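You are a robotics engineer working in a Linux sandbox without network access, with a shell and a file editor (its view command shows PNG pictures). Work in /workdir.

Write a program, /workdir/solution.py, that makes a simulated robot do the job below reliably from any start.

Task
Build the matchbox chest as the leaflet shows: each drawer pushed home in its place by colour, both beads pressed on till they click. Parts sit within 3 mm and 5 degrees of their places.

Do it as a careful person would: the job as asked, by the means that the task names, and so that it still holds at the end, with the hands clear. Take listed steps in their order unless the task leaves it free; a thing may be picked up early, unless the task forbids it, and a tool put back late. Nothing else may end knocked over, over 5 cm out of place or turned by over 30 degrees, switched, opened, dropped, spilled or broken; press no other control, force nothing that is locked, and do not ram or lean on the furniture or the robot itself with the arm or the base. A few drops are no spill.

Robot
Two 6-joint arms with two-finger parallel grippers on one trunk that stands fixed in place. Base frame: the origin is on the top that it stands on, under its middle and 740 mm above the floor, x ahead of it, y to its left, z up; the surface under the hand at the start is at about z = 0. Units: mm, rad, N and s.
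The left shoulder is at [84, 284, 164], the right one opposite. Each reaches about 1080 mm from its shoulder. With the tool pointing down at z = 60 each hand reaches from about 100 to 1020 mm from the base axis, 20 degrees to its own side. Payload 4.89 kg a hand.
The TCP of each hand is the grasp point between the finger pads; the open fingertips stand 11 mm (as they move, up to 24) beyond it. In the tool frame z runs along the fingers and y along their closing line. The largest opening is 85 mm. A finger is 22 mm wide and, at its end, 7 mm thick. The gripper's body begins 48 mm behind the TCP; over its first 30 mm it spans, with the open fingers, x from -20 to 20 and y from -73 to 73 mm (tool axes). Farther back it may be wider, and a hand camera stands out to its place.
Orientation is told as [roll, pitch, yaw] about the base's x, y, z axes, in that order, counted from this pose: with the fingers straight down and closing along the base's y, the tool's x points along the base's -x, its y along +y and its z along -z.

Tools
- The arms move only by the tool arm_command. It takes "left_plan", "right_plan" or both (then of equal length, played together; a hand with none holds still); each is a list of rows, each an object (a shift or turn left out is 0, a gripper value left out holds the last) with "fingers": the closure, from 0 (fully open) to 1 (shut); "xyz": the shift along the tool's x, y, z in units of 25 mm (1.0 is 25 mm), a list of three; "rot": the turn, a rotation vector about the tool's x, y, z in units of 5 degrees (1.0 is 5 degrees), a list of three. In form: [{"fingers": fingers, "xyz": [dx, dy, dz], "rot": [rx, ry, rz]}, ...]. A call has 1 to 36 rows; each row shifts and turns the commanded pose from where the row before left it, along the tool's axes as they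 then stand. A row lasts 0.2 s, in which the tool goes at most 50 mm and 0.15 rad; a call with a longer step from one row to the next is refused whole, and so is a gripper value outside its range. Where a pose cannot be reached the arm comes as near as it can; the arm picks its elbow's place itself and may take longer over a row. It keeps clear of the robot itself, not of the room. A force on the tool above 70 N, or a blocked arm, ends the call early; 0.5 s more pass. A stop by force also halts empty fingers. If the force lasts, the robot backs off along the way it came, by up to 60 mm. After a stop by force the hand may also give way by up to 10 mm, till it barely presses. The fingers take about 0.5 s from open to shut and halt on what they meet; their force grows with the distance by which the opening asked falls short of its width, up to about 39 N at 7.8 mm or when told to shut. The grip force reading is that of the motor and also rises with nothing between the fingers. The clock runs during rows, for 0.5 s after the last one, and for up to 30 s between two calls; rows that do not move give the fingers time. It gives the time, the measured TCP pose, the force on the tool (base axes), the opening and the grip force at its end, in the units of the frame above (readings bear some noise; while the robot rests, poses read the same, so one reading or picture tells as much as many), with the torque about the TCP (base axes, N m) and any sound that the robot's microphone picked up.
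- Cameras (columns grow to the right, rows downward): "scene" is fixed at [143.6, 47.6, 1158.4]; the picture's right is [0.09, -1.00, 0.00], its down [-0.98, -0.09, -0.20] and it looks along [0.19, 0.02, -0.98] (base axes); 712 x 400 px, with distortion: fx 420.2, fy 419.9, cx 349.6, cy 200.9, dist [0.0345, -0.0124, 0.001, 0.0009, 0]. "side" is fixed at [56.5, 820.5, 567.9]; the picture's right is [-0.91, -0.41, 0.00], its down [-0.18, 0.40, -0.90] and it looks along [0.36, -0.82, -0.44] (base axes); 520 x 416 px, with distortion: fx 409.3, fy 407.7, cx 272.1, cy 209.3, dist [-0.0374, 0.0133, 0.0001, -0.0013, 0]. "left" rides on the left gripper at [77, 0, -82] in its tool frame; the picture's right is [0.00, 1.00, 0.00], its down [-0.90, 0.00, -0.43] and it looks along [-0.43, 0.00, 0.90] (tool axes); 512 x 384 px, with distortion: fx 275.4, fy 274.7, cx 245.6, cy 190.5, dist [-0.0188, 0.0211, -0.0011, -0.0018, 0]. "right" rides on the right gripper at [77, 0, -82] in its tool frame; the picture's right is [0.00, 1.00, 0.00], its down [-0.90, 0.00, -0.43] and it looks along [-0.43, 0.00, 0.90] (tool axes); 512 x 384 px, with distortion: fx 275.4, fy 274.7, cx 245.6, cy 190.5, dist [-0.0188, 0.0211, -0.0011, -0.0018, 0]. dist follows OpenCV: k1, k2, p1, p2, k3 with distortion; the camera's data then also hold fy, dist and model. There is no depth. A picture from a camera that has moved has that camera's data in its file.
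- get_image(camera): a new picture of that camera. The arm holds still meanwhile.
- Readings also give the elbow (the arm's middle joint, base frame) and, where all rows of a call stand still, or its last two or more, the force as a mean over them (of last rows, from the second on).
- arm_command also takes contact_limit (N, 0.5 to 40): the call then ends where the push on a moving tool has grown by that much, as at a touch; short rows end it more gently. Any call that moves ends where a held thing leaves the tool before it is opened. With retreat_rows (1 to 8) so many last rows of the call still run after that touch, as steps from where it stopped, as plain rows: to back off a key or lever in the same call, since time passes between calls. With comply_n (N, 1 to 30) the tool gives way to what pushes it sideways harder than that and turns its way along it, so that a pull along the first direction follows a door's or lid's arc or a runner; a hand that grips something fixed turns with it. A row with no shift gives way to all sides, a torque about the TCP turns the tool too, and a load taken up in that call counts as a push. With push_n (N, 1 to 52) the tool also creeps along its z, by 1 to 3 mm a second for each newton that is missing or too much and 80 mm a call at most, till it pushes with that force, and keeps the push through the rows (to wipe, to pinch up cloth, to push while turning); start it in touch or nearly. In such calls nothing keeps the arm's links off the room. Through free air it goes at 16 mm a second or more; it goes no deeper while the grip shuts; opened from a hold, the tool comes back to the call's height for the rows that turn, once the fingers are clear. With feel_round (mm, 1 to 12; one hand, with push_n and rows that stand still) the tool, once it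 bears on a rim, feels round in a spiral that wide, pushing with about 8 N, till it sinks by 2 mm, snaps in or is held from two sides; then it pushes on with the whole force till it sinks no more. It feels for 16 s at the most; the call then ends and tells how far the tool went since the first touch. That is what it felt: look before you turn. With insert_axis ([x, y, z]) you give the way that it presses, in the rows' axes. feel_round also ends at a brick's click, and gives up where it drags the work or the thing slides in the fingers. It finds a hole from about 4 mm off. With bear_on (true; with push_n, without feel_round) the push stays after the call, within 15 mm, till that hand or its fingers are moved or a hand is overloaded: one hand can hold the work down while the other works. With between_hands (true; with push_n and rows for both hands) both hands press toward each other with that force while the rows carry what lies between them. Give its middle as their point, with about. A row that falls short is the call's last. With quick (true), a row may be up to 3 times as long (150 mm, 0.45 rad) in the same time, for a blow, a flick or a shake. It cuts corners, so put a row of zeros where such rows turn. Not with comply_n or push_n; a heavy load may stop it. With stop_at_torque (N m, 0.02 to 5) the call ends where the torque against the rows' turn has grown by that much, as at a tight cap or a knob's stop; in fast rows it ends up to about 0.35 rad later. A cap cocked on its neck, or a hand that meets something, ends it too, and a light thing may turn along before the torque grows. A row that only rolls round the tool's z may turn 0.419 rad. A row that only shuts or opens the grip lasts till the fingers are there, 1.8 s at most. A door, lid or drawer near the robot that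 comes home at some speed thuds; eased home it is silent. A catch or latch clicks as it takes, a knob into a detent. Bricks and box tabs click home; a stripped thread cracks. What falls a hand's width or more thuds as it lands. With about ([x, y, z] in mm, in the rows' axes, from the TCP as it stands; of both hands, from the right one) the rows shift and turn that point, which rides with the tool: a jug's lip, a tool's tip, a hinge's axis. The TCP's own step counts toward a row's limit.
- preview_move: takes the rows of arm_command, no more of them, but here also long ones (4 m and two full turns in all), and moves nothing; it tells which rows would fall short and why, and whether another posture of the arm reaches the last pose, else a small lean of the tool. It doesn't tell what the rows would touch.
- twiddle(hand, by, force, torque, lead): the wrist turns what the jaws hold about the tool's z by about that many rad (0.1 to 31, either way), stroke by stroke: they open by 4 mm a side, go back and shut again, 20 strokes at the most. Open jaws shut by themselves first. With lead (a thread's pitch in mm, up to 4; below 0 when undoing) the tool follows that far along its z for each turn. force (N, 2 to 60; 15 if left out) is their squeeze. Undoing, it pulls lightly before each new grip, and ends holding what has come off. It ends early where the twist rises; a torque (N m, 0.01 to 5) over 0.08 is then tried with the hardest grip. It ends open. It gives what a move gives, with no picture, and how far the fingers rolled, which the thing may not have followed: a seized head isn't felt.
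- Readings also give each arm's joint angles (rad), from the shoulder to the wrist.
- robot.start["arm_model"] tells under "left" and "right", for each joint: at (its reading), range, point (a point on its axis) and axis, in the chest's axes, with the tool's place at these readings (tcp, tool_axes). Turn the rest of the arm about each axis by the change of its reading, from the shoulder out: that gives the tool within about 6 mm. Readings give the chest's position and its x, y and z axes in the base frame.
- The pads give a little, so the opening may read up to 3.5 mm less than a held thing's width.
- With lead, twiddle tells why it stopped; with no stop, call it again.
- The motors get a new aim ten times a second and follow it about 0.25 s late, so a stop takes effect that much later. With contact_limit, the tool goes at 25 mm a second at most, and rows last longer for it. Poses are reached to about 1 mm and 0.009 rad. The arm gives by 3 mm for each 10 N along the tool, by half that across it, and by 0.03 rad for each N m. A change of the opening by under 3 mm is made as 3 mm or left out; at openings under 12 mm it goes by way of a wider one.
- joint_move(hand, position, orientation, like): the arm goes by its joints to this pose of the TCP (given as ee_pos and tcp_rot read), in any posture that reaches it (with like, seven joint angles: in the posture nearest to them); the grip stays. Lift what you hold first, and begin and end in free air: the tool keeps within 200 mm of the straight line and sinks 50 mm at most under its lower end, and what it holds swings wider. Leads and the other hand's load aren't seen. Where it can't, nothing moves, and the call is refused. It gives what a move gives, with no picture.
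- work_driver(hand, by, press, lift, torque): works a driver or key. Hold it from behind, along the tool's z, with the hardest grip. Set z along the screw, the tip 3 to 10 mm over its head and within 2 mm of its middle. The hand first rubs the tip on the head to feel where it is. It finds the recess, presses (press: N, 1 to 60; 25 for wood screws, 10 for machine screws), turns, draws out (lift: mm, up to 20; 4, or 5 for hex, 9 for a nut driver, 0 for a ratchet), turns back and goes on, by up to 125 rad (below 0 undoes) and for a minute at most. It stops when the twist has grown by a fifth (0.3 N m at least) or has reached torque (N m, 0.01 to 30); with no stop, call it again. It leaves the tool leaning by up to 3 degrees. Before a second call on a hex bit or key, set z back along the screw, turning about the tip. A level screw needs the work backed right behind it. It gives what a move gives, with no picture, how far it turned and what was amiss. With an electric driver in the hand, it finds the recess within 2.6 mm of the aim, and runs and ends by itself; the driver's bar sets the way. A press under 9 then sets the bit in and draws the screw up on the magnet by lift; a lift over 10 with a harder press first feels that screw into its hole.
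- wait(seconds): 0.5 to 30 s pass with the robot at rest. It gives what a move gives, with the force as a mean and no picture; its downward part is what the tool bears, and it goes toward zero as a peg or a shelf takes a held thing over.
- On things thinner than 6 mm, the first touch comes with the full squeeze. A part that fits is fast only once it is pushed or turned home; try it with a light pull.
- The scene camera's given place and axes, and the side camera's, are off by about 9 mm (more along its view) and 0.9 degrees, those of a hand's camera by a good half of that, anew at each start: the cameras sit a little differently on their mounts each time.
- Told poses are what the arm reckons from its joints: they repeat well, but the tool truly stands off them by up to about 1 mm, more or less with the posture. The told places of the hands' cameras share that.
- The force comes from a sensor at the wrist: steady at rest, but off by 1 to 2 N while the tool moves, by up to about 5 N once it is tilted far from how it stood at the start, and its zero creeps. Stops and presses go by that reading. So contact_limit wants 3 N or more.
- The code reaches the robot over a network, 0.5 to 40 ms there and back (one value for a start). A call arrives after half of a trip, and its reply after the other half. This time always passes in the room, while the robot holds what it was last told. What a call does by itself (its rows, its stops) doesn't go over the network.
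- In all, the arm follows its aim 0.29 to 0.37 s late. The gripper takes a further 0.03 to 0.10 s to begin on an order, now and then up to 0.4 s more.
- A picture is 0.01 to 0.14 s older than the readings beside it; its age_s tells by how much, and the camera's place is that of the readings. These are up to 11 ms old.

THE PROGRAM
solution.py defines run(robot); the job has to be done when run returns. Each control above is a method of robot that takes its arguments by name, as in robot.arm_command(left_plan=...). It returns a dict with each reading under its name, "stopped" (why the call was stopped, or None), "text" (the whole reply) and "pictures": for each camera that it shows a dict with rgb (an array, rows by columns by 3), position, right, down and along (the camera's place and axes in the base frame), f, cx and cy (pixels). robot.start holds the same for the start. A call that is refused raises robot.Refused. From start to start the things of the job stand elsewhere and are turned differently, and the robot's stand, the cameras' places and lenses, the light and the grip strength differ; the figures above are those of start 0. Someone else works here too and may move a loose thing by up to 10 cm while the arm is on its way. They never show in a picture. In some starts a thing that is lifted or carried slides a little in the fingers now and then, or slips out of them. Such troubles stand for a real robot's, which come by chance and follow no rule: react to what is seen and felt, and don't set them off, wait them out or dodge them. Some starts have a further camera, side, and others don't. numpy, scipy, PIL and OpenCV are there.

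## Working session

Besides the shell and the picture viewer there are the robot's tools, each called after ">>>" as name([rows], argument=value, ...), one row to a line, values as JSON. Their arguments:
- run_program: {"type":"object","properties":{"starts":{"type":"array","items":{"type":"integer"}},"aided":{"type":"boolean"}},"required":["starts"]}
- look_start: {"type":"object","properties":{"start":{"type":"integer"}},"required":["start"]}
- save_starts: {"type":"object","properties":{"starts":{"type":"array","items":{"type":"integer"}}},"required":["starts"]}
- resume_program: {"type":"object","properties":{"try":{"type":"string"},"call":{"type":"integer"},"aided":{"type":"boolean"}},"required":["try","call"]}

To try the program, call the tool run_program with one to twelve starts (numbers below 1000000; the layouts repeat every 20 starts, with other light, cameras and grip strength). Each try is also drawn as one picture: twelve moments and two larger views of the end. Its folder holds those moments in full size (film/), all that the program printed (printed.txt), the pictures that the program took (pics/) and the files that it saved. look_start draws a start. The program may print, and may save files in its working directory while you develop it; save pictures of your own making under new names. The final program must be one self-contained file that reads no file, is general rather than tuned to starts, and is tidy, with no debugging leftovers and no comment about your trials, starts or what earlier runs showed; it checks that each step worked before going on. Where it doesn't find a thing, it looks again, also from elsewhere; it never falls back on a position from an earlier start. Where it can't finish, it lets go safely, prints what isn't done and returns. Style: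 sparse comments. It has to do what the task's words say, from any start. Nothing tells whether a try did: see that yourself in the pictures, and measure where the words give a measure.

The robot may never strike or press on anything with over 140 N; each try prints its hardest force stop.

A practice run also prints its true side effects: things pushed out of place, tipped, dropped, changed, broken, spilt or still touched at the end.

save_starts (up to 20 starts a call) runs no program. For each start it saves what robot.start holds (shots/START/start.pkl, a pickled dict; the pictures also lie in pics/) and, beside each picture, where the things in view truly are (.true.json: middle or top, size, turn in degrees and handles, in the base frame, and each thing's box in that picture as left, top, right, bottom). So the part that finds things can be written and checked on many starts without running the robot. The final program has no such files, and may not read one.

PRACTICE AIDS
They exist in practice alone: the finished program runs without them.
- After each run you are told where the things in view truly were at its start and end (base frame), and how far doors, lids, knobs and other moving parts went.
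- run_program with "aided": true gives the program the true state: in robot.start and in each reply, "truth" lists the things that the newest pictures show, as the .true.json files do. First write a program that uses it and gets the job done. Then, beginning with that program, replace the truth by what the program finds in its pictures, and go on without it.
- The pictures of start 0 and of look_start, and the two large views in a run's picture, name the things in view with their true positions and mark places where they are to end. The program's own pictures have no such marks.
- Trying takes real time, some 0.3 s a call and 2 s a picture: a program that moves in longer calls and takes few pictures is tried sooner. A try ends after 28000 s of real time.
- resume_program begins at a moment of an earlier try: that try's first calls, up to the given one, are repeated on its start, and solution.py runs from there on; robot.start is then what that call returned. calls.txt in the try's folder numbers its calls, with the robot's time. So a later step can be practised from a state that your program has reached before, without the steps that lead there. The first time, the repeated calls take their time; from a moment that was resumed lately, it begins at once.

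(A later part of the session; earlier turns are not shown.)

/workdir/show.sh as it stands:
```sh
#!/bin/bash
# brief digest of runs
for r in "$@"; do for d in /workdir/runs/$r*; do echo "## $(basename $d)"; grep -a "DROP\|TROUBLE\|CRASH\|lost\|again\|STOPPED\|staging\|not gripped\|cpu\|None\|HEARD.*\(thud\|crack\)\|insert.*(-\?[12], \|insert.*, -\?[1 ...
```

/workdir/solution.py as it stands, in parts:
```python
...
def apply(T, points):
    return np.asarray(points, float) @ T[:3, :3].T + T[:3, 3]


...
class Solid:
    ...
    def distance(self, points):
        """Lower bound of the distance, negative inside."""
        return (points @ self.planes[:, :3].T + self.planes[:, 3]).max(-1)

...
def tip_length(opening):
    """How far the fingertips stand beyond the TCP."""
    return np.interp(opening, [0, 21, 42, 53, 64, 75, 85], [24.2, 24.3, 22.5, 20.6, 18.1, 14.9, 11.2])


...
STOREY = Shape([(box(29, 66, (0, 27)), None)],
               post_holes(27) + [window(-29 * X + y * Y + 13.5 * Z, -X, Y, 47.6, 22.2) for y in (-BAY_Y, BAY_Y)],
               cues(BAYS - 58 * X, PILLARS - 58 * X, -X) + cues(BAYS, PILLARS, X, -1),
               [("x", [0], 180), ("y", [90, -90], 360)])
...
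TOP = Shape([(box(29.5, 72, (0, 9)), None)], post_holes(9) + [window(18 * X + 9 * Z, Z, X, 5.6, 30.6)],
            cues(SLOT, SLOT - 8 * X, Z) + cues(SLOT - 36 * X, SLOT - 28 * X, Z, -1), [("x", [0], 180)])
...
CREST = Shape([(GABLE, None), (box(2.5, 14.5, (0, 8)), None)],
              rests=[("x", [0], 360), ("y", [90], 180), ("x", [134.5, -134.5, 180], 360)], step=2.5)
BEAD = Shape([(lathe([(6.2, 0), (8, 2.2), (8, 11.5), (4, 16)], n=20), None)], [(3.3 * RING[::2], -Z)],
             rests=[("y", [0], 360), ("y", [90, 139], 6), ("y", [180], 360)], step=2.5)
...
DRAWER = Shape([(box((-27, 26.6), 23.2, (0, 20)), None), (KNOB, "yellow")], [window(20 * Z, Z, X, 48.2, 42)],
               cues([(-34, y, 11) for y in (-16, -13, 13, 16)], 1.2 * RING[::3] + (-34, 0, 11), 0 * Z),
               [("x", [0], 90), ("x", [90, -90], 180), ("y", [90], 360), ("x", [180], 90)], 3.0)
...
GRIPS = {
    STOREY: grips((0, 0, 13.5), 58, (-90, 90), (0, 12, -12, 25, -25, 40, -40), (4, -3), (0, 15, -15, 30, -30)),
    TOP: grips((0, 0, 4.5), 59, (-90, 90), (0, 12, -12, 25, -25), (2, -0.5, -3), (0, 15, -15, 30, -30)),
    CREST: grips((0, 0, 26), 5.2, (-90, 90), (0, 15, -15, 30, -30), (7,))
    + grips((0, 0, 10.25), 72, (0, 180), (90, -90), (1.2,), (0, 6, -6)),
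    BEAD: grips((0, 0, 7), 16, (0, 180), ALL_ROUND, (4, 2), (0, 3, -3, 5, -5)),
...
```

```bash
cd /workdir; cut -c1-190 runs/022_start30/dbg.txt | grep -v "best\|bore" | sed -n 1,140p
```

```text
[40 46s p12] cal right [-1.6 -4.   8.2] 1042
[78 89s p24] cal left [-1.9  1.6  0.7] 1573
[98 120s p30] found storey [203.2 111.6  22.3] y-34 t8
[98 120s p30] found storey [376.2  74.9  25.5] y-90 t1
[98 120s p30] found storey [474.2  75.   25.4] y-90 t1
[98 120s p30] found top [382.9 232.7  16.5] y-160 t0
[98 120s p30] found blue drawer [ 332.1 -288.9   21.9] y-132 t0
[98 120s p30] found green drawer [ 313.8 -362.6   21.9] y-90 t0
[98 120s p30] found red drawer [ 335.3 -553.8   17.8] y-1 t21
[98 120s p30] found blue drawer [ 447.4 -257.3   22. ] y-139 t0
[98 120s p30] found green drawer [ 438.5 -362.6   21.9] y-90 t0
[98 120s p30] found red drawer [ 439.  -481.2   22.3] y94 t1
[98 120s p30] found bead [ 208.9 -149.5    7.5] y-90 t0
[98 120s p30] found bead [265.4 -99.1  20.8] y-90 t0
[98 120s p30] found crest [284.  224.2  32.6] y-90 t0
[98 120s p30] ===== 0 storey 1
[106 146s p32] examined storey [203.3 112.   22.8] y-34 t8 0.95 2
[108 146s p32] plan left cost 0.0 72 [-34.   6.   4.] [-90.   0.  -0.]
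[117 154s p35] chest [ 389.35 -119.8    12.01] 0.01 0.65
[117 154s p35] support [0.04 0.04 0.  ] 0.02 0.66
[120 158s p36] hover storey [0.29 0.4  0.06] [0.5  0.07] 0.95
[123 163s p36] down [ 0.24  0.32 -0.12] [-0.5 -0.1  0.8]
[128 170s p36] STOPPED stopped in row 7 (left hand): the held thing left the tool; the commanded pose is now the measured one
[128 170s p36] DROP storey [301.9  70.4  82.9] y-66 t3 50.3
[128 170s p36] TROUBLE the storey slipped out of the fingers
[143 193s p40] found again storey [260.7  87.6  25.3] y-52 t0
[149 204s p42] examined storey [376.2  75.   25.4] y-90 t0 0.83 2
[151 204s p42] plan left cost 0.0 72 [-90.   0.  -0.] [-90.   0.   0.]
[160 212s p45] chest [ 389.45 -119.82   12.19] 0.07 0.65
[160 212s p45] support [0.   0.01 0.  ] 0.07 0.65
[163 216s p46] hover storey [-3.04  3.08  0.13] [4.33 0.35] 0.18
[163 216s p46] lost storey [376.2  75.   25.4] y-90 t0
[175 236s p50] found again storey [406.1  78.4  25.4] y90 t0
[187 257s p54] examined storey [474.   75.2  25.8] y-90 t1 0.79 4
[197 279s p54] shoved storey [474.   75.2  25.8] y-90 t1 [0. 1. 0.] 0 0
[197 279s p54] lost storey [474.   75.2  25.8] y-90 t1
[210 294s p58] found again storey [474.6 117.   25.2] y90 t0
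[216 309s p60] examined storey [260.9  88.   25.7] y-52 t0 0.89 2
[218 309s p60] plan left cost 0.0 72 [-52.   0.   0.] [-90.   0.   0.]
[218 309s p60] chest [ 389.45 -119.82   12.19] 0.07 0.65
[218 309s p60] support [0.   0.01 0.  ] 0.07 0.65
[221 314s p61] hover storey [-0.2  -0.35  0.12] [0.42 0.03] 0.94
[224 319s p61] down [-0.07  0.26  0.34] [0.1 0.2 0.5]
[230 328s p62] in hand storey 0 2 [-0.03  0.41  0.13] [0.06 0.   0.1 ] 0.83
[232 331s p62] settle 0 [ 0.3 -0.4 -0.1] 0.32
[233 337s p62] insert storey (0, 0) left -0.0 short 0 [ 0.15 -0.32 -0.  ] [-0.3 -0.5  1.6]
[245 347s p65] chest [ 389.51 -119.95   11.99] -0.03 0.65
[245 347s p65] support [ 0.02  0.08 -0.  ] -0.04 0.49
[245 347s p65] verify storey 0.0 [ 0.05 -0.12 -0.  ] 0.3 0.85
[245 347s p65] ===== 1 storey 2
[251 359s p67] examined storey [406.3  78.6  25.4] y-90 t0 0.88 2
[253 359s p67] plan left cost 7.1 72 [-90. -40.  -0.] [-90. -40.   0.]
[262 372s p70] chest [ 389.56 -120.34   12.03] -0.06 0.64
[262 372s p70] support [0.02 0.02 0.  ] -0.07 0.52
[265 375s p71] hover storey [ 0.04 -0.38  0.1 ] [0.4  0.06] 0.97
[268 380s p71] down [ 0.86 -0.05 -0.18] [ 0.8 -1.2  3.2]
[270 382s p71] not gripped 49.1
[279 397s p73] examined storey [474.5 117.   25.6] y-90 t1 0.89 2
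[281 397s p73] plan left cost 7.1 72 [-90. -40.  -1.] [-90. -40.  -0.]
[281 397s p73] chest [ 389.56 -120.34   12.04] -0.06 0.64
[281 397s p73] support [0.02 0.02 0.  ] -0.07 0.52
[284 403s p74] hover storey [ 0.36 -0.25  0.02] [0.44 0.08] 0.97
[287 408s p74] down [-0.35  0.02  0.24] [ 0.7 -1.4  3.2]
[289 410s p74] not gripped 49.1
[298 426s p76] examined storey [406.4  78.5  25.6] y-90 t0 0.88 2
[300 426s p76] plan left cost 7.1 72 [-90. -40.  -0.] [-90. -40.  -0.]
[300 426s p76] chest [ 389.56 -120.34   12.04] -0.06 0.64
[300 426s p76] support [0.02 0.02 0.  ] -0.07 0.52
[303 432s p77] hover storey [ 0.24 -0.41  0.04] [0.47 0.03] 0.97
[306 437s p77] down [-0.12  0.52 -0.09] [ 0.2 -1.3  3.7]
[308 440s p77] not gripped 49.1
[317 455s p79] examined storey [474.6 117.   25.5] y-90 t1 0.84 2
[319 455s p79] plan left cost 7.1 72 [-90. -40.  -1.] [-90. -40.  -0.]
[319 455s p79] chest [ 389.56 -120.34   12.04] -0.06 0.64
[319 455s p79] support [0.02 0.02 0.  ] -0.07 0.52
[322 460s p80] hover storey [ 0.12 -0.25  0.  ] [0.27 0.13] 0.98
[325 466s p80] down [-0.39  0.33 -0.18] [ 0.5 -1.1  3.7]
[327 468s p80] not gripped 49.1
[336 484s p82] examined storey [406.4  78.6  25.8] y-90 t0 0.86 2
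[338 484s p82] plan left cost 7.1 72 [-90. -40.  -0.] [-90. -40.  -0.]
[338 484s p82] chest [ 389.56 -120.34   12.04] -0.06 0.64
[338 484s p82] support [ 0.02  0.02 -0.  ] -0.07 0.52
[341 489s p83] hover storey [-0.21 -0.39 -0.01] [0.44 0.09] 0.99
[344 495s p83] down [-0.22  0.02 -0.31] [ 0.2 -0.4  3.1]
[346 497s p83] not gripped 49.1
[355 512s p85] examined storey [474.7 117.2  25.5] y-90 t1 0.89 2
[357 512s p85] plan left cost 7.1 72 [-90. -40.  -1.] [-90. -40.  -0.]
[357 512s p85] chest [ 389.56 -120.34   12.04] -0.06 0.64
[357 512s p85] support [ 0.02  0.02 -0.  ] -0.07 0.52
[360 518s p86] hover storey [ 0.5  -0.1   0.15] [0.53 0.11] 0.97
[363 523s p86] down [-0.4   0.28 -0.19] [ 0.3 -1.   2.5]
[365 525s p86] not gripped 49.1
[374 541s p88] examined storey [406.4  78.6  25.4] y-90 t0 0.87 2
[376 541s p88] plan left cost 7.1 72 [-90. -40.  -0.] [-90. -40.  -0.]
[376 541s p88] chest [ 389.56 -120.34   12.04] -0.06 0.64
[376 541s p88] support [0.02 0.02 0.  ] -0.07 0.52
[379 547s p89] hover storey [ 0.19 -0.38  0.14] [0.44 0.12] 0.97
[382 552s p89] down [0.32 0.39 0.28] [ 0.4 -1.8  2.8]
[384 555s p89] not gripped 49.1
[393 570s p91] examined storey [474.6 117.1  25.7] y-90 t1 0.92 2
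[395 570s p91] plan left cost 7.1 72 [-90. -40.  -1.] [-90. -40.  -0.]
[395 570s p91] chest [ 389.56 -120.34   12.04] -0.06 0.64
[395 570s p91] support [0.02 0.02 0.  ] -0.07 0.52
[398 575s p92] hover storey [ 0.44 -0.16 -0.04] [0.47 0.09] 0.97
[401 581s p92] down [-0.44 -0.2   0.43] [ 0.7 -1.3  3.4]
[403 583s p92] not gripped 49.1
[412 599s p94] examined storey [406.   78.6  25.7] y-90 t0 0.85 2
[414 599s p94] plan left cost 7.1 72 [-90. -40.  -0.] [-90. -40.  -0.]
[414 599s p94] chest [ 389.56 -120.34   12.04] -0.06 0.64
[414 599s p94] support [0.02 0.02 0.  ] -0.07 0.52
[417 605s p95] hover storey [ 0.33 -0.5  -0.07] [0.61 0.13] 0.98
[420 610s p95] down [-0.54 -0.08 -0.31] [ 0.2 -0.2  2.9]
[422 613s p95] not gripped 49.1
[431 628s p97] examined storey [474.8 117.3  25.6] y-90 t1 0.84 2
[433 628s p97] plan left cost 7.1 72 [-90. -40.  -1.] [-90. -40.  -0.]
[433 628s p97] chest [ 389.56 -120.34   12.04] -0.06 0.64
[433 628s p97] support [ 0.02  0.02 -0.  ] -0.07 0.52
[436 633s p98] hover storey [ 0.31 -0.39 -0.05] [0.5  0.12] 0.97
[439 639s p98] down [-0.06 -0.14  0.75] [ 0.3 -0.8  3.3]
[441 641s p98] not gripped 49.1
[450 657s p100] examined storey [406.2  78.8  25.6] y-90 t0 0.87 2
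[452 657s p100] plan left cost 7.1 72 [-90. -40.  -0.] [-90. -40.  -0.]
[452 657s p100] chest [ 389.56 -120.34   12.04] -0.06 0.64
[452 657s p100] support [0.02 0.02 0.  ] -0.07 0.52
[455 663s p101] hover storey [ 0.15 -0.42 -0.16] [0.47 0.15] 0.97
[458 668s p101] down [-0.06  0.16  0.22] [ 0.1 -1.   3.8]
[460 670s p101] not gripped 49.1
[469 686s p103] examined storey [474.7 117.2  25.5] y-90 t1 0.9 2
[471 686s p103] plan left cost 7.1 72 [-90. -40.  -1.] [-90. -40.  -0.]
[471 686s p103] chest [ 389.56 -120.34   12.04] -0.06 0.64
[471 686s p103] support [0.02 0.02 0.  ] -0.07 0.52
[474 691s p104] hover storey [ 0.37 -0.31  0.14] [0.5  0.07] 0.97
[477 697s p104] down [-0.13 -0.03  0.04] [ 0.7 -1.3  3.6]
[479 699s p104] not gripped 49.1
[488 715s p106] examined storey [406.2  78.5  25.5] y-90 t0 0.84 2
[490 715s p106] plan left cost 7.1 72 [-90. -40.  -0.] [-90. -40.  -0.]
[490 715s p106] chest [ 389.56 -120.34   12.04] -0.06 0.64
[490 715s p106] support [0.02 0.02 0.  ] -0.07 0.52
[493 720s p107] hover storey [ 0.3  -0.23  0.2 ] [0.43 0.06] 0.98
[496 726s p107] down [0.31 0.39 0.01] [ 0.7 -1.2  3.8]
```

View /workdir/runs/022_start30/film.png

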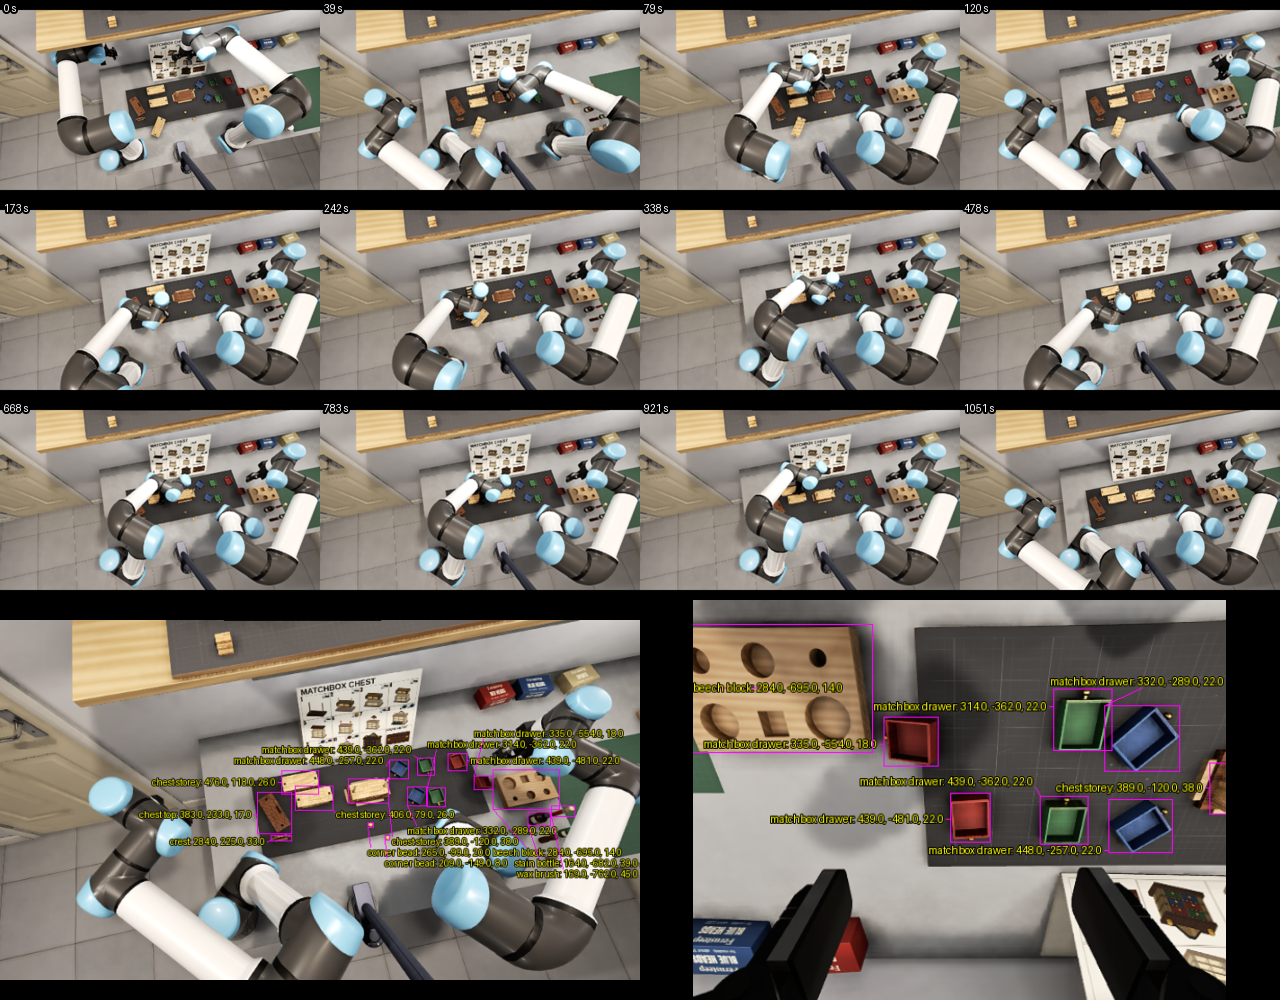

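```bash
cd /workdir && cat > t26.py <<'E'
from solution import *
for name,shape in (('storey',STOREY),('top',TOP),('crest',CREST),('bead',BEAD),('drawer',DRAWER)):
    out=[]
    for g in GRIPS[shape]:
        pad=np.array([(x,0,tip_length(g.width)-z) for x in np.arange(-10.5,11) for z in np.arange(.5,38)])
        hit=np.zeros(len(pad),bool)
        for y in (-g.width/2+1.5,g.width/2-1.5):
            hit|=shape.solids[0].distance(apply(g.tool,pad+y*Y))<0
        out.append((hit.sum(),round(g.cost,1)))
    a=np.array(out)
    print(name,len(a),np.percentile(a[:,0],[0,5,10,25,50,75,100]))
    if name in('storey','top'):
        print(sorted({(float(c),int(n)) for n,c in out}))
E
python3 t26.py; W=150 ./show.sh 022_start29 022_start23 022_start2[02457] | head -120
```

```text
storey 140 [  0.   9.  75. 198. 322. 476. 694.]
[(0.0, 374), (1.0, 220), (1.0, 374), (1.2, 392), (2.0, 220), (2.0, 374), (2.1, 374), (2.2, 238), (2.2, 322), (2.2, 392), (2.2, 462), (2.5, 415), (3.0, 220), (3.1, 220), (3.1, 374), (3.2, 168), (3.2, 238), (3.2, 308), (3.2, 322), (3.2, 462), (3.3, 251), (3.3, 531), (3.5, 261), (3.5, 415), (3.5, 567), (4.0, 476), (4.1, 220), (4.2, 168), (4.2, 308), (4.3, 97), (4.3, 251), (4.3, 377), (4.3, 531), (4.5, 107), (4.5, 261), (4.5, 415), (4.5, 567), (4.6, 107), (4.6, 650), (5.0, 198), (5.0, 322), (5.0, 476), (5.0, 694), (5.3, 97), (5.3, 377), (5.5, 107), (5.5, 415), (5.6, 9), (5.6, 107), (5.6, 567), (5.6, 650), (6.0, 75), (6.0, 198), (6.0, 322), (6.0, 597), (6.0, 694), (6.1, 19), (6.1, 582), (6.6, 9), (6.6, 567), (7.0, 75), (7.0, 597), (7.1, 0), (7.1, 19), (7.1, 582), (7.1, 691), (8.1, 0), (8.1, 691)]
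top 150 [  0.   0.   0.  22.  88. 173. 218.]
[(0.0, 132), (1.0, 88), (1.0, 132), (1.2, 145), (2.0, 22), (2.0, 88), (2.0, 132), (2.2, 75), (2.2, 90), (2.2, 145), (2.2, 196), (2.5, 148), (3.0, 22), (3.0, 88), (3.0, 132), (3.2, 15), (3.2, 25), (3.2, 36), (3.2, 75), (3.2, 90), (3.2, 160), (3.2, 196), (3.2, 202), (3.5, 28), (3.5, 98), (3.5, 148), (3.5, 217), (4.0, 22), (4.0, 88), (4.2, 0), (4.2, 1), (4.2, 15), (4.2, 25), (4.2, 36), (4.2, 106), (4.2, 160), (4.2, 199), (4.2, 202), (4.5, 0), (4.5, 7), (4.5, 28), (4.5, 54), (4.5, 98), (4.5, 204), (4.5, 217), (4.5, 218), (5.0, 22), (5.2, 0), (5.2, 1), (5.2, 106), (5.2, 173), (5.2, 199), (5.5, 0), (5.5, 7), (5.5, 54), (5.5, 178), (5.5, 204), (5.5, 218), (6.2, 0), (6.2, 173), (6.5, 0), (6.5, 178), (6.5, 218), (7.5, 0), (7.5, 218)]
crest 22 [ 24.  24.  24.  24.  24. 458. 464.]
bead 480 [ 70.    74.    74.    76.    85.5   95.25 104.  ]
drawer 394 [ 91. 104. 157. 228. 337. 426. 640.]
## 022_start29
[233 304s p57] STOPPED stopped in row 13 (left hand): the held thing left the tool; the commanded pose is now the measured one
[233 304s p57] DROP top [367.2 150.3  64.7] y5 t0 49.7
[233 304s p57] TROUBLE the top slipped out of the fingers
[247 323s p61] found again top [362.2 175.4  16.6] y19 t1
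[334 436s p79] STOPPED stopped in row 9 (right hand): the held thing left the tool; the commanded pose is now the measured one
[334 436s p79] DROP bead [ 310.4 -123.   134.1] y-90 t0 6.0
[334 436s p79] TROUBLE the bead slipped out of the fingers
[357 463s p86] found again bead [ 252.1 -188.4   22.6] y-90 t0
[420 498s p90] staging bead right [-0. -0.  0.] [-0. -0.  0.] [263.  11.  12.] 1.0
[428 512s p91] not gripped 19.5
[451 547s p95] staging bead right [-0. -0.  0.] [-0. -0.  0.] [263.  11.  12.] 1.0
[459 561s p96] not gripped 19.2
[529 599s p100] staging bead right [-0. -0.  0.] [-0. -0.  0.] [ 373. -309.   12.] 1.0
[537 613s p101] not gripped 19.5
[560 648s p105] staging bead right [-0. -0.  0.] [-0. -0.  0.] [263.  11.  12.] 1.0
[638 705s p110] staging bead right [-0. -0.  0.] [-0. -0.  0.] [ 373. -309.   12.] 1.0
[646 719s p111] not gripped 19.5
[699 802s p119] insert bead (1, 0) left 8.03 short 3.5 [ 0.72 -0.32  8.03] [0.4 2.5 0.2]
[703 808s p119] insert bead (-1, 0) left 2.13 short 3.5 [-0.66  0.37  2.13] [-0.1  2.2  0.8]
[787 871s p126] staging bead right [-0. -0.  0.] [-0. -0.  0.] [ 373. -309.   12.] 1.0
[795 884s p127] not gripped 19.5
[861 922s p131] staging bead right [-0. -0.  0.] [-0. -0.  0.] [ 373. -309.   12.] 1.0
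[869 935s p132] not gripped 19.5
[937 972s p136] staging bead right [ -0. -15.   0.] [ -0. -15.   0.] [ 373. -309.   12.] 1.0
[945 987s p137] not gripped 19.5
[1015 1024s p141] staging bead right [ -0. -15.   0.] [ -0. -15.   0.] [ 373. -309.   12.] 1.0
[1023 1039s p142] not gripped 19.5
[1089 1078s p146] staging bead right [ -0. -15.   0.] [ -0. -15.   0.] [ 373. -309.   12.] 1.0
[1097 1093s p147] not gripped 19.5
[1163 1132s p151] staging bead right [ -0. -15.   0.] [ -0. -15.   0.] [ 373. -309.   12.] 1.0
[1171 1147s p152] not gripped 19.5
[1229 1185s p156] staging bead right [ -0. -15.   0.] [ -0. -15.   0.] [ 373. -309.   12.] 1.0
[1237 1200s p157] not gripped 19.5
[1295 1238s p161] staging bead right [ -0. -15.   0.] [ -0. -15.   0.] [ 373. -309.   12.] 1.0
[1303 1254s p162] not gripped 19.5
[1361 1292s p166] staging bead right [ -0. -15.   0.] [ -0. -15.   0.] [ 373. -309.   12.] 1.0
[1369 1308s p167] not gripped 19.5
[1427 1346s p171] staging bead right [ -0. -15.   0.] [ -0. -15.   0.] [ 373. -309.   12.] 1.0
[1435 1362s p172] not gripped 19.5
[1493 1400s p176] staging bead right [ -0. -15.   0.] [ -0. -15.   0.] [ 373. -309.   12.] 1.0
[1501 1414s p177] not gripped 19.5
[1560 1453s p181] staging bead right [ -0. -15.   0.] [ -0. -15.   0.] [ 373. -309.   12.] 1.0
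[2051 2103s p250] cpu 173
## 022_start23
[164 222s p43] STOPPED stopped in row 14 (left hand): the held thing left the tool; the commanded pose is now the measured one
[164 222s p43] DROP storey [373.4  40.4  73.3] y-93 t0 49.2
[164 222s p43] TROUBLE the storey slipped out of the fingers
[179 245s p47] found again storey [368.9  44.9  25.8] y-118 t0
[235 318s p60] lost storey [369.1  44.9  25.7] y-118 t0
[247 340s p64] found again storey [438.8  51.4  25.4] y62 t1
[850 1147s p154] insert red drawer (1, 0) left 22.07 short 22 [-22.07  -0.11   2.07] [-2.3 -1.7 -1.7]
[891 1196s p160] cpu 48
## 022_start20
[190 244s p50] lost storey [483.1  49.5  25.7] y107 t0
[202 263s p54] found again storey [439.5 111.3  25.8] y106 t0
[981 1239s p177] cpu 54
## 022_start22
[157 208s p43] lost storey [354.4  87.5  26.5] y-32 t0
[169 226s p47] found again storey [297.9 113.1  26.3] y-31 t0
[198 266s p51] insert storey (1, 0) left 71.5 short 0 [ 1.05 -0.5  71.5 ] [-0.7  0.6  0.7]
[204 278s p51] insert storey (-1, 0) left -0.1 short 0 [-0.86  0.4  -0.1 ] [-1.2  0.8  5.7]
[635 838s p120] insert red drawer (1, 0) left 53.63 short 22 [-53.63   0.08   2.2 ] [ 1.8  3.7 -1. ]
[642 848s p120] insert red drawer (-1, 0) left 54.88 short 22 [-54.88   0.5   -0.25] [ 0.2  2.8 -0.9]
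[647 854s p120] insert red drawer (0, 1) left 54.73 short 22 [-54.73   1.6    0.9 ] [ 1.1  2.9 -0.6]
[654 863s p120] insert red drawer (0, -1) left 53.98 short 22 [-53.98  -0.86   1.55] [ 1.8  3.4 -0.2]
[665 877s p121] insert red drawer (1, 1) left 52.73 short 22 [-52.73   0.34   2.3 ] [ 1.6  2.7 -1.2]
[670 883s p121] insert red drawer (-1, -1) left 54.78 short 22 [-54.78  -0.6   -0.15] [ 0.2  3.1 -0.8]
[677 892s p121] insert red drawer (1, -1) left 53.13 short 22 [-53.13  -0.92   2.3 ] [ 1.4  3.2 -1.2]
[682 899s p121] insert red drawer (-1, 1) left 54.88 short 22 [-54.88   1.1   -0.25] [ 0.8  3.6 -0.6]
[695 917s p122] insert red drawer (2, 0) left 21.53 short 22 [-21.53   0.48   3.  ] [ 1.   2.9 -1.1]
[868 1133s p141] staging red drawer right [  1. -15.  -0.] [ -0. -15.   0.] [ 363. -460.   12.] 1.0
[970 1264s p156] cpu 60
## 022_start24
[625 758s p111] staging red drawer right [ 14. -15.   0.] [ -0. -15.   0.] [ 363. -440.   12.] 1.0
[790 990s p131] insert green drawer (1, 0) left 21.99 short 22 [-21.99  -0.25   2.4 ] [-0.6 -2.3 -0.7]
[874 1096s p141] insert red drawer (1, 0) left 22.57 short 22 [-22.57  -0.38   2.1 ] [-1.1  0.3 -1.4]
[975 1209s p159] cpu 61
## 022_start25
[472 602s p99] insert blue drawer (1, 0) left 54.54 short 20 [-54.54  -0.24   3.41] [ 0.7  0.4 -0.4]
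[479 613s p99] insert blue drawer (-1, 0) left 20.54 short 20 [-20.54   0.26  -0.29] [ 1.1 -0.6  0.4]
[828 1048s p143] insert red drawer (1, 0) left 22.01 short 22 [-22.01   0.08   1.96] [-1.3 -0.6 -1.1]
[869 1094s p149] cpu 47
## 022_start27
[374 479s p80] insert bead (1, 0) left 8.22 short 5 [ 0.71 -0.12  8.22] [-5.  -1.4  3.3]
[378 484s p80] insert bead (-1, 0) left 3.84 short 5 [-0.53 -0.1   3.84] [-4.  -1.8  4. ]
[831 1038s p141] cpu 45
```

```bash
cd /workdir && cut -c1-170 runs/022_start29/dbg.txt | awk '/===== 4/,/===== 7/' | grep -v "chest\|support" | sed -n 1,125p
```

```text
[297 382s p71] ===== 4 left bead
[312 413s p75] bore 0.0
[312 413s p75] best bead [(0.93)]
[312 413s p75] examined bead [ 238.6 -147.5   21.3] y-90 t0 0.93 4
[314 413s p75] plan right cost 0.0 30 [30.  0. -0.] [-0. -0.  0.]
[326 425s p79] hover bead [ 0.14 -0.05 -0.03] [0.15 0.  ] 0.97
[329 430s p79] down [-0.07  0.19 -0.38] [ 1.2 -0.4 -0.1]
[334 436s p79] STOPPED stopped in row 9 (right hand): the held thing left the tool; the commanded pose is now the measured one
[334 436s p79] DROP bead [ 310.4 -123.   134.1] y-90 t0 6.0
[334 436s p79] TROUBLE the bead slipped out of the fingers
[345 445s p82] verify bead 0 [0. 0. 0.] 0.0 0.0
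[357 463s p86] bore 0.0
[357 463s p86] best bead [(0.72)]
[357 463s p86] found again bead [ 252.1 -188.4   22.6] y-90 t0
[358 463s p86] reach right [ 221. -216.   77.    0.   20.    0.] (row 8: the arm would meet the robot's body; short by 28.0 mm and 0.27
[359 463s p86] reach right [ 221. -216.   77.    0.   20.    0.] (row 11: the arm would meet the robot's body; short by 23.0 mm and 0.0
[360 463s p86] reach right [ 221. -216.   77.    0.   20.    0.] (row 14: the arm would meet the robot's body; short by 23.0 mm and 0.0
[361 463s p86] reach right [ 221. -216.   77.    0.   20.    0.] (row 15: the arm would meet the robot's body; short by 23.0 mm and 0.0
[365 468s p87] reach right [ 212. -187.   71.  150.   14.   21.] (row 4: the arm would meet the robot's body; short by 0.0 mm and 0.279
[369 475s p88] reach right [ 213. -224.   77.  -90.   20.    0.] (row 7: the arm would meet the robot's body; short by 1.0 mm and 0.157
[374 485s p89] reach right [ 213. -208.   77.   90.   20.    0.] (row 6: the arm would meet the robot's body; short by 1.0 mm and 0.244
[375 485s p89] reach right [ 213. -208.   77.   90.   20.    0.] (row 16: the arm would meet the robot's body; short by 29.0 mm and 0.0
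[376 485s p89] reach right [ 213. -208.   77.   90.   20.    0.] (row 20: the arm would meet the robot's body; short by 21.0 mm and 0.0
[377 485s p89] reach right [ 213. -208.   77.   90.   20.    0.] (row 22: the arm would meet the robot's body; short by 19.0 mm and 0.0
[378 485s p89] reach right [ 213. -208.   77. -270.   20.    0.] (row 5: joint 6 at its end (1 is at the shoulder); short by 3.0 mm and
[379 485s p89] reach right [ 213. -208.   77. -270.   20.    0.] (row 7: joint 6 at its end (1 is at the shoulder); short by 3.0 mm and
[380 485s p89] reach right [ 213. -208.   77. -270.   20.    0.] (row 10: joint 6 at its end (1 is at the shoulder); short by 12.0 mm a
[381 485s p89] reach right [ 213. -208.   77. -270.   20.    0.] (row 11: joint 6 at its end (1 is at the shoulder); short by 12.0 mm a
[382 485s p89] reach right [ 184. -215.   71.  120.   14.  -21.] (row 8: the arm would meet the robot's body; short by 1.0 mm and 0.175
[383 485s p89] reach right [ 184. -215.   71.  120.   14.  -21.] (row 15: the arm would meet the robot's body; short by 2.0 mm and 0.26
[384 485s p89] reach right [ 184. -215.   71.  120.   14.  -21.] (row 20: the arm would meet the robot's body; short by 10.0 mm and 0.0
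[385 485s p89] reach right [ 184. -215.   71.  120.   14.  -21.] (row 22: the arm would meet the robot's body; short by 17.0 mm and 0.0
[386 485s p89] reach right [ 184. -215.   71. -240.   14.  -21.] (row 7: joint 6 at its end (1 is at the shoulder); short by 5.0 mm and
[387 485s p89] reach right [ 184. -215.   71. -240.   14.  -21.] (row 9: joint 6 at its end (1 is at the shoulder); short by 5.0 mm and
[388 485s p89] reach right [ 184. -215.   71. -240.   14.  -21.] (row 12: joint 6 at its end (1 is at the shoulder); short by 6.0 mm an
[389 485s p89] reach right [ 184. -215.   71. -240.   14.  -21.] (row 13: joint 6 at its end (1 is at the shoulder); short by 6.0 mm an
[390 485s p89] reach right [ 205. -211.   77.  120.   20.   -4.] (row 6: the arm would meet the robot's body; short by 1.0 mm and 0.297
[391 485s p89] reach right [ 205. -211.   77.  120.   20.   -4.] (row 16: the arm would meet the robot's body; short by 31.0 mm and 0.0
[392 485s p89] reach right [ 205. -211.   77.  120.   20.   -4.] (row 20: the arm would meet the robot's body; short by 38.0 mm and 0.0
[393 485s p89] reach right [ 205. -211.   77.  120.   20.   -4.] (row 22: the arm would meet the robot's body; short by 31.0 mm and 0.0
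[394 485s p89] reach right [ 205. -211.   77. -240.   20.   -4.] (row 5: joint 6 at its end (1 is at the shoulder); short by 2.0 mm and
[395 485s p89] reach right [ 205. -211.   77. -240.   20.   -4.] (row 7: joint 6 at its end (1 is at the shoulder); short by 2.0 mm and
[396 485s p89] reach right [ 205. -211.   77. -240.   20.   -4.] (row 10: joint 6 at its end (1 is at the shoulder); short by 5.0 mm an
[397 485s p89] reach right [ 205. -211.   77. -240.   20.   -4.] (row 11: joint 6 at its end (1 is at the shoulder); short by 5.0 mm an
[398 485s p89] reach right [ 221. -211.   77.   60.   20.    4.] (row 5: the arm would meet the robot's body; short by 0.0 mm and 0.07 
[399 485s p89] reach right [ 221. -211.   77.   60.   20.    4.] (row 14: the arm would meet the robot's body; short by 26.0 mm and 0.0
[400 485s p89] reach right [ 221. -211.   77.   60.   20.    4.] (row 18: the arm would meet the robot's body; short by 25.0 mm and 0.0
[401 485s p89] reach right [ 221. -211.   77.   60.   20.    4.] (row 20: the arm would meet the robot's body; short by 26.0 mm and 0.0
[402 485s p89] reach right [ 221. -211.   77. -300.   20.    4.] (row 5: joint 6 at its end (1 is at the shoulder); short by 3.0 mm and
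[403 485s p89] reach right [ 221. -211.   77. -300.   20.    4.] (row 7: joint 6 at its end (1 is at the shoulder); short by 3.0 mm and
[404 485s p89] reach right [ 221. -211.   77. -300.   20.    4.] (row 10: joint 6 at its end (1 is at the shoulder); short by 12.0 mm a
[405 485s p89] reach right [ 221. -211.   77. -300.   20.    4.] (row 11: joint 6 at its end (1 is at the shoulder); short by 12.0 mm a
[406 485s p89] reach right [ 192. -203.   73.   90.   16.  -18.] (row 9: the arm would meet the robot's body; short by 3.0 mm and 0.279
[407 485s p89] reach right [ 192. -203.   73.   90.   16.  -18.] (row 16: the arm would meet the robot's body; short by 13.0 mm and 0.0
[408 485s p89] reach right [ 192. -203.   73.   90.   16.  -18.] (row 20: the arm would meet the robot's body; short by 16.0 mm and 0.0
[409 485s p89] reach right [ 192. -203.   73.   90.   16.  -18.] (row 22: the arm would meet the robot's body; short by 13.0 mm and 0.0
[410 485s p89] reach right [ 192. -203.   73. -270.   16.  -18.] (row 6: joint 6 at its end (1 is at the shoulder); short by 3.0 mm and
[411 485s p89] reach right [ 192. -203.   73. -270.   16.  -18.] (row 8: joint 6 at its end (1 is at the shoulder); short by 3.0 mm and
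[412 485s p89] reach right [ 192. -203.   73. -270.   16.  -18.] (row 12: joint 6 at its end (1 is at the shoulder); short by 27.0 mm a
[413 485s p89] reach right [ 192. -203.   73. -270.   16.  -18.] (row 13: joint 6 at its end (1 is at the shoulder); short by 27.0 mm a
[416 494s p90] bore 1.76
[416 494s p90] best bead [(0.54)]
[416 494s p90] examined bead [ 213.2 -216.4    8.5] y-138 t90 0.54 4
[420 498s p90] staging bead right [-0. -0.  0.] [-0. -0.  0.] [263.  11.  12.] 1.0
[423 505s p91] hover bead [0.41 0.13 0.06] [0.43 0.  ] 0.64
[426 510s p91] down [ 0.27 -0.1   0.03] [ 0.9 -0.5 -0.1]
[428 512s p91] not gripped 19.5
[435 518s p92] reach right [ 247. -180.   90.  150.   20.    4.] (row 3: the arm would meet the robot's body; short by 1.0 mm and 0.192
[439 525s p93] reach right [ 252. -196.   90.  -90.   20.    0.] (row 7: the arm would meet the robot's body; short by 1.0 mm and 0.332
[444 534s p94] reach right [ 252. -180.   90.   90.   20.    0.] (row 8: the arm would meet the robot's body; short by 1.0 mm and 0.209
[447 542s p95] bore 0.81
[447 542s p95] best bead [(0.76)]
[447 542s p95] examined bead [ 252.5 -188.2   21. ] y-18 t90 0.76 4
[451 547s p95] staging bead right [-0. -0.  0.] [-0. -0.  0.] [263.  11.  12.] 1.0
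[454 553s p96] hover bead [ 0.2  -0.01  0.05] [0.2 0. ] 0.63
[457 559s p96] down [-0.09  0.78  0.03] [ 1.4 -0.6  0. ]
[459 561s p96] not gripped 19.2
[463 565s p96] reach right [ 222. -216.   76.    0.   20.    0.] (row 3: the arm would meet the robot's body; short by 8.0 mm and 0.07 
[464 565s p96] reach right [ 222. -216.   76.    0.   20.    0.] (row 8: the arm would meet the robot's body; short by 25.0 mm and 0.0 
[465 565s p96] reach right [ 222. -216.   76.    0.   20.    0.] (row 11: the arm would meet the robot's body; short by 24.0 mm and 0.0
[466 565s p96] reach right [ 222. -216.   76.    0.   20.    0.] (row 13: the arm would meet the robot's body; short by 25.0 mm and 0.0
[467 565s p96] reach right [ 214. -245.   70.  -30.   14.   21.] (row 4: the arm would meet the robot's body; short by 15.0 mm and 0.15
[468 565s p96] reach right [ 214. -245.   70.  -30.   14.   21.] (row 9: the arm would meet the robot's body; short by 43.0 mm and 0.0 
[469 565s p96] reach right [ 214. -245.   70.  -30.   14.   21.] (row 12: the arm would meet the robot's body; short by 4.0 mm and 0.0 
[470 565s p96] reach right [ 214. -245.   70.  -30.   14.   21.] (row 15: the arm would meet the robot's body; short by 42.0 mm and 0.0
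[474 568s p97] reach right [ 213. -188.   70.  150.   14.   21.] (row 4: the arm would meet the robot's body; short by 0.0 mm and 0.279
[478 576s p98] reach right [ 214. -224.   76.  -90.   20.    0.] (row 7: the arm would meet the robot's body; short by 1.0 mm and 0.157
[483 586s p99] reach right [ 214. -208.   76.   90.   20.    0.] (row 5: the arm would meet the robot's body; short by 0.0 mm and 0.087
[484 586s p99] reach right [ 214. -208.   76.   90.   20.    0.] (row 15: the arm would meet the robot's body; short by 32.0 mm and 0.0
[485 586s p99] reach right [ 214. -208.   76.   90.   20.    0.] (row 19: the arm would meet the robot's body; short by 22.0 mm and 0.0
[486 586s p99] reach right [ 214. -208.   76.   90.   20.    0.] (row 21: the arm would meet the robot's body; short by 27.0 mm and 0.0
[487 586s p99] reach right [ 214. -208.   76. -270.   20.    0.] (row 5: joint 6 at its end (1 is at the shoulder); short by 2.0 mm and
[488 586s p99] reach right [ 214. -208.   76. -270.   20.    0.] (row 7: joint 6 at its end (1 is at the shoulder); short by 2.0 mm and
[489 586s p99] reach right [ 214. -208.   76. -270.   20.    0.] (row 10: joint 6 at its end (1 is at the shoulder); short by 13.0 mm a
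[490 586s p99] reach right [ 214. -208.   76. -270.   20.    0.] (row 11: joint 6 at its end (1 is at the shoulder); short by 13.0 mm a
[491 586s p99] reach right [ 185. -216.   70.  120.   14.  -21.] (row 8: the arm would meet the robot's body; short by 1.0 mm and 0.175
[492 586s p99] reach right [ 185. -216.   70.  120.   14.  -21.] (row 15: the arm would meet the robot's body; short by 2.0 mm and 0.26
[493 586s p99] reach right [ 185. -216.   70.  120.   14.  -21.] (row 20: the arm would meet the robot's body; short by 12.0 mm and 0.0
[494 586s p99] reach right [ 185. -216.   70.  120.   14.  -21.] (row 22: the arm would meet the robot's body; short by 19.0 mm and 0.0
[495 586s p99] reach right [ 185. -216.   70. -240.   14.  -21.] (row 7: joint 6 at its end (1 is at the shoulder); short by 5.0 mm and
[496 586s p99] reach right [ 185. -216.   70. -240.   14.  -21.] (row 9: joint 6 at its end (1 is at the shoulder); short by 5.0 mm and
[497 586s p99] reach right [ 185. -216.   70. -240.   14.  -21.] (row 12: joint 6 at its end (1 is at the shoulder); short by 6.0 mm an
[498 586s p99] reach right [ 185. -216.   70. -240.   14.  -21.] (row 13: joint 6 at its end (1 is at the shoulder); short by 6.0 mm an
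[499 586s p99] reach right [ 206. -211.   76.  120.   20.   -4.] (row 6: the arm would meet the robot's body; short by 1.0 mm and 0.297
[500 586s p99] reach right [ 206. -211.   76.  120.   20.   -4.] (row 16: the arm would meet the robot's body; short by 31.0 mm and 0.0
[501 586s p99] reach right [ 206. -211.   76.  120.   20.   -4.] (row 20: the arm would meet the robot's body; short by 37.0 mm and 0.0
[502 586s p99] reach right [ 206. -211.   76.  120.   20.   -4.] (row 22: the arm would meet the robot's body; short by 31.0 mm and 0.0
[503 586s p99] reach right [ 206. -211.   76. -240.   20.   -4.] (row 5: joint 6 at its end (1 is at the shoulder); short by 3.0 mm and
[504 586s p99] reach right [ 206. -211.   76. -240.   20.   -4.] (row 7: joint 6 at its end (1 is at the shoulder); short by 3.0 mm and
[505 586s p99] reach right [ 206. -211.   76. -240.   20.   -4.] (row 10: joint 6 at its end (1 is at the shoulder); short by 5.0 mm an
[506 586s p99] reach right [ 206. -211.   76. -240.   20.   -4.] (row 11: joint 6 at its end (1 is at the shoulder); short by 5.0 mm an
[507 586s p99] reach right [ 222. -211.   76.   60.   20.    4.] (row 5: the arm would meet the robot's body; short by 0.0 mm and 0.07 
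[508 586s p99] reach right [ 222. -211.   76.   60.   20.    4.] (row 14: the arm would meet the robot's body; short by 27.0 mm and 0.0
[509 586s p99] reach right [ 222. -211.   76.   60.   20.    4.] (row 18: the arm would meet the robot's body; short by 26.0 mm and 0.0
[510 586s p99] reach right [ 222. -211.   76.   60.   20.    4.] (row 20: the arm would meet the robot's body; short by 27.0 mm and 0.0
[511 586s p99] reach right [ 222. -211.   76. -300.   20.    4.] (row 5: joint 6 at its end (1 is at the shoulder); short by 3.0 mm and
[512 586s p99] reach right [ 222. -211.   76. -300.   20.    4.] (row 7: joint 6 at its end (1 is at the shoulder); short by 3.0 mm and
[513 586s p99] reach right [ 222. -211.   76. -300.   20.    4.] (row 10: joint 6 at its end (1 is at the shoulder); short by 12.0 mm a
[514 586s p99] reach right [ 222. -211.   76. -300.   20.    4.] (row 11: joint 6 at its end (1 is at the shoulder); short by 12.0 mm a
[515 586s p99] reach right [ 193. -203.   72.   90.   16.  -18.] (row 9: the arm would meet the robot's body; short by 3.0 mm and 0.262
[516 586s p99] reach right [ 193. -203.   72.   90.   16.  -18.] (row 16: the arm would meet the robot's body; short by 13.0 mm and 0.0
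[517 586s p99] reach right [ 193. -203.   72.   90.   16.  -18.] (row 20: the arm would meet the robot's body; short by 17.0 mm and 0.0
[518 586s p99] reach right [ 193. -203.   72.   90.   16.  -18.] (row 22: the arm would meet the robot's body; short by 13.0 mm and 0.0
[519 586s p99] reach right [ 193. -203.   72. -270.   16.  -18.] (row 6: joint 6 at its end (1 is at the shoulder); short by 3.0 mm and
[520 586s p99] reach right [ 193. -203.   72. -270.   16.  -18.] (row 8: joint 6 at its end (1 is at the shoulder); short by 3.0 mm and
```

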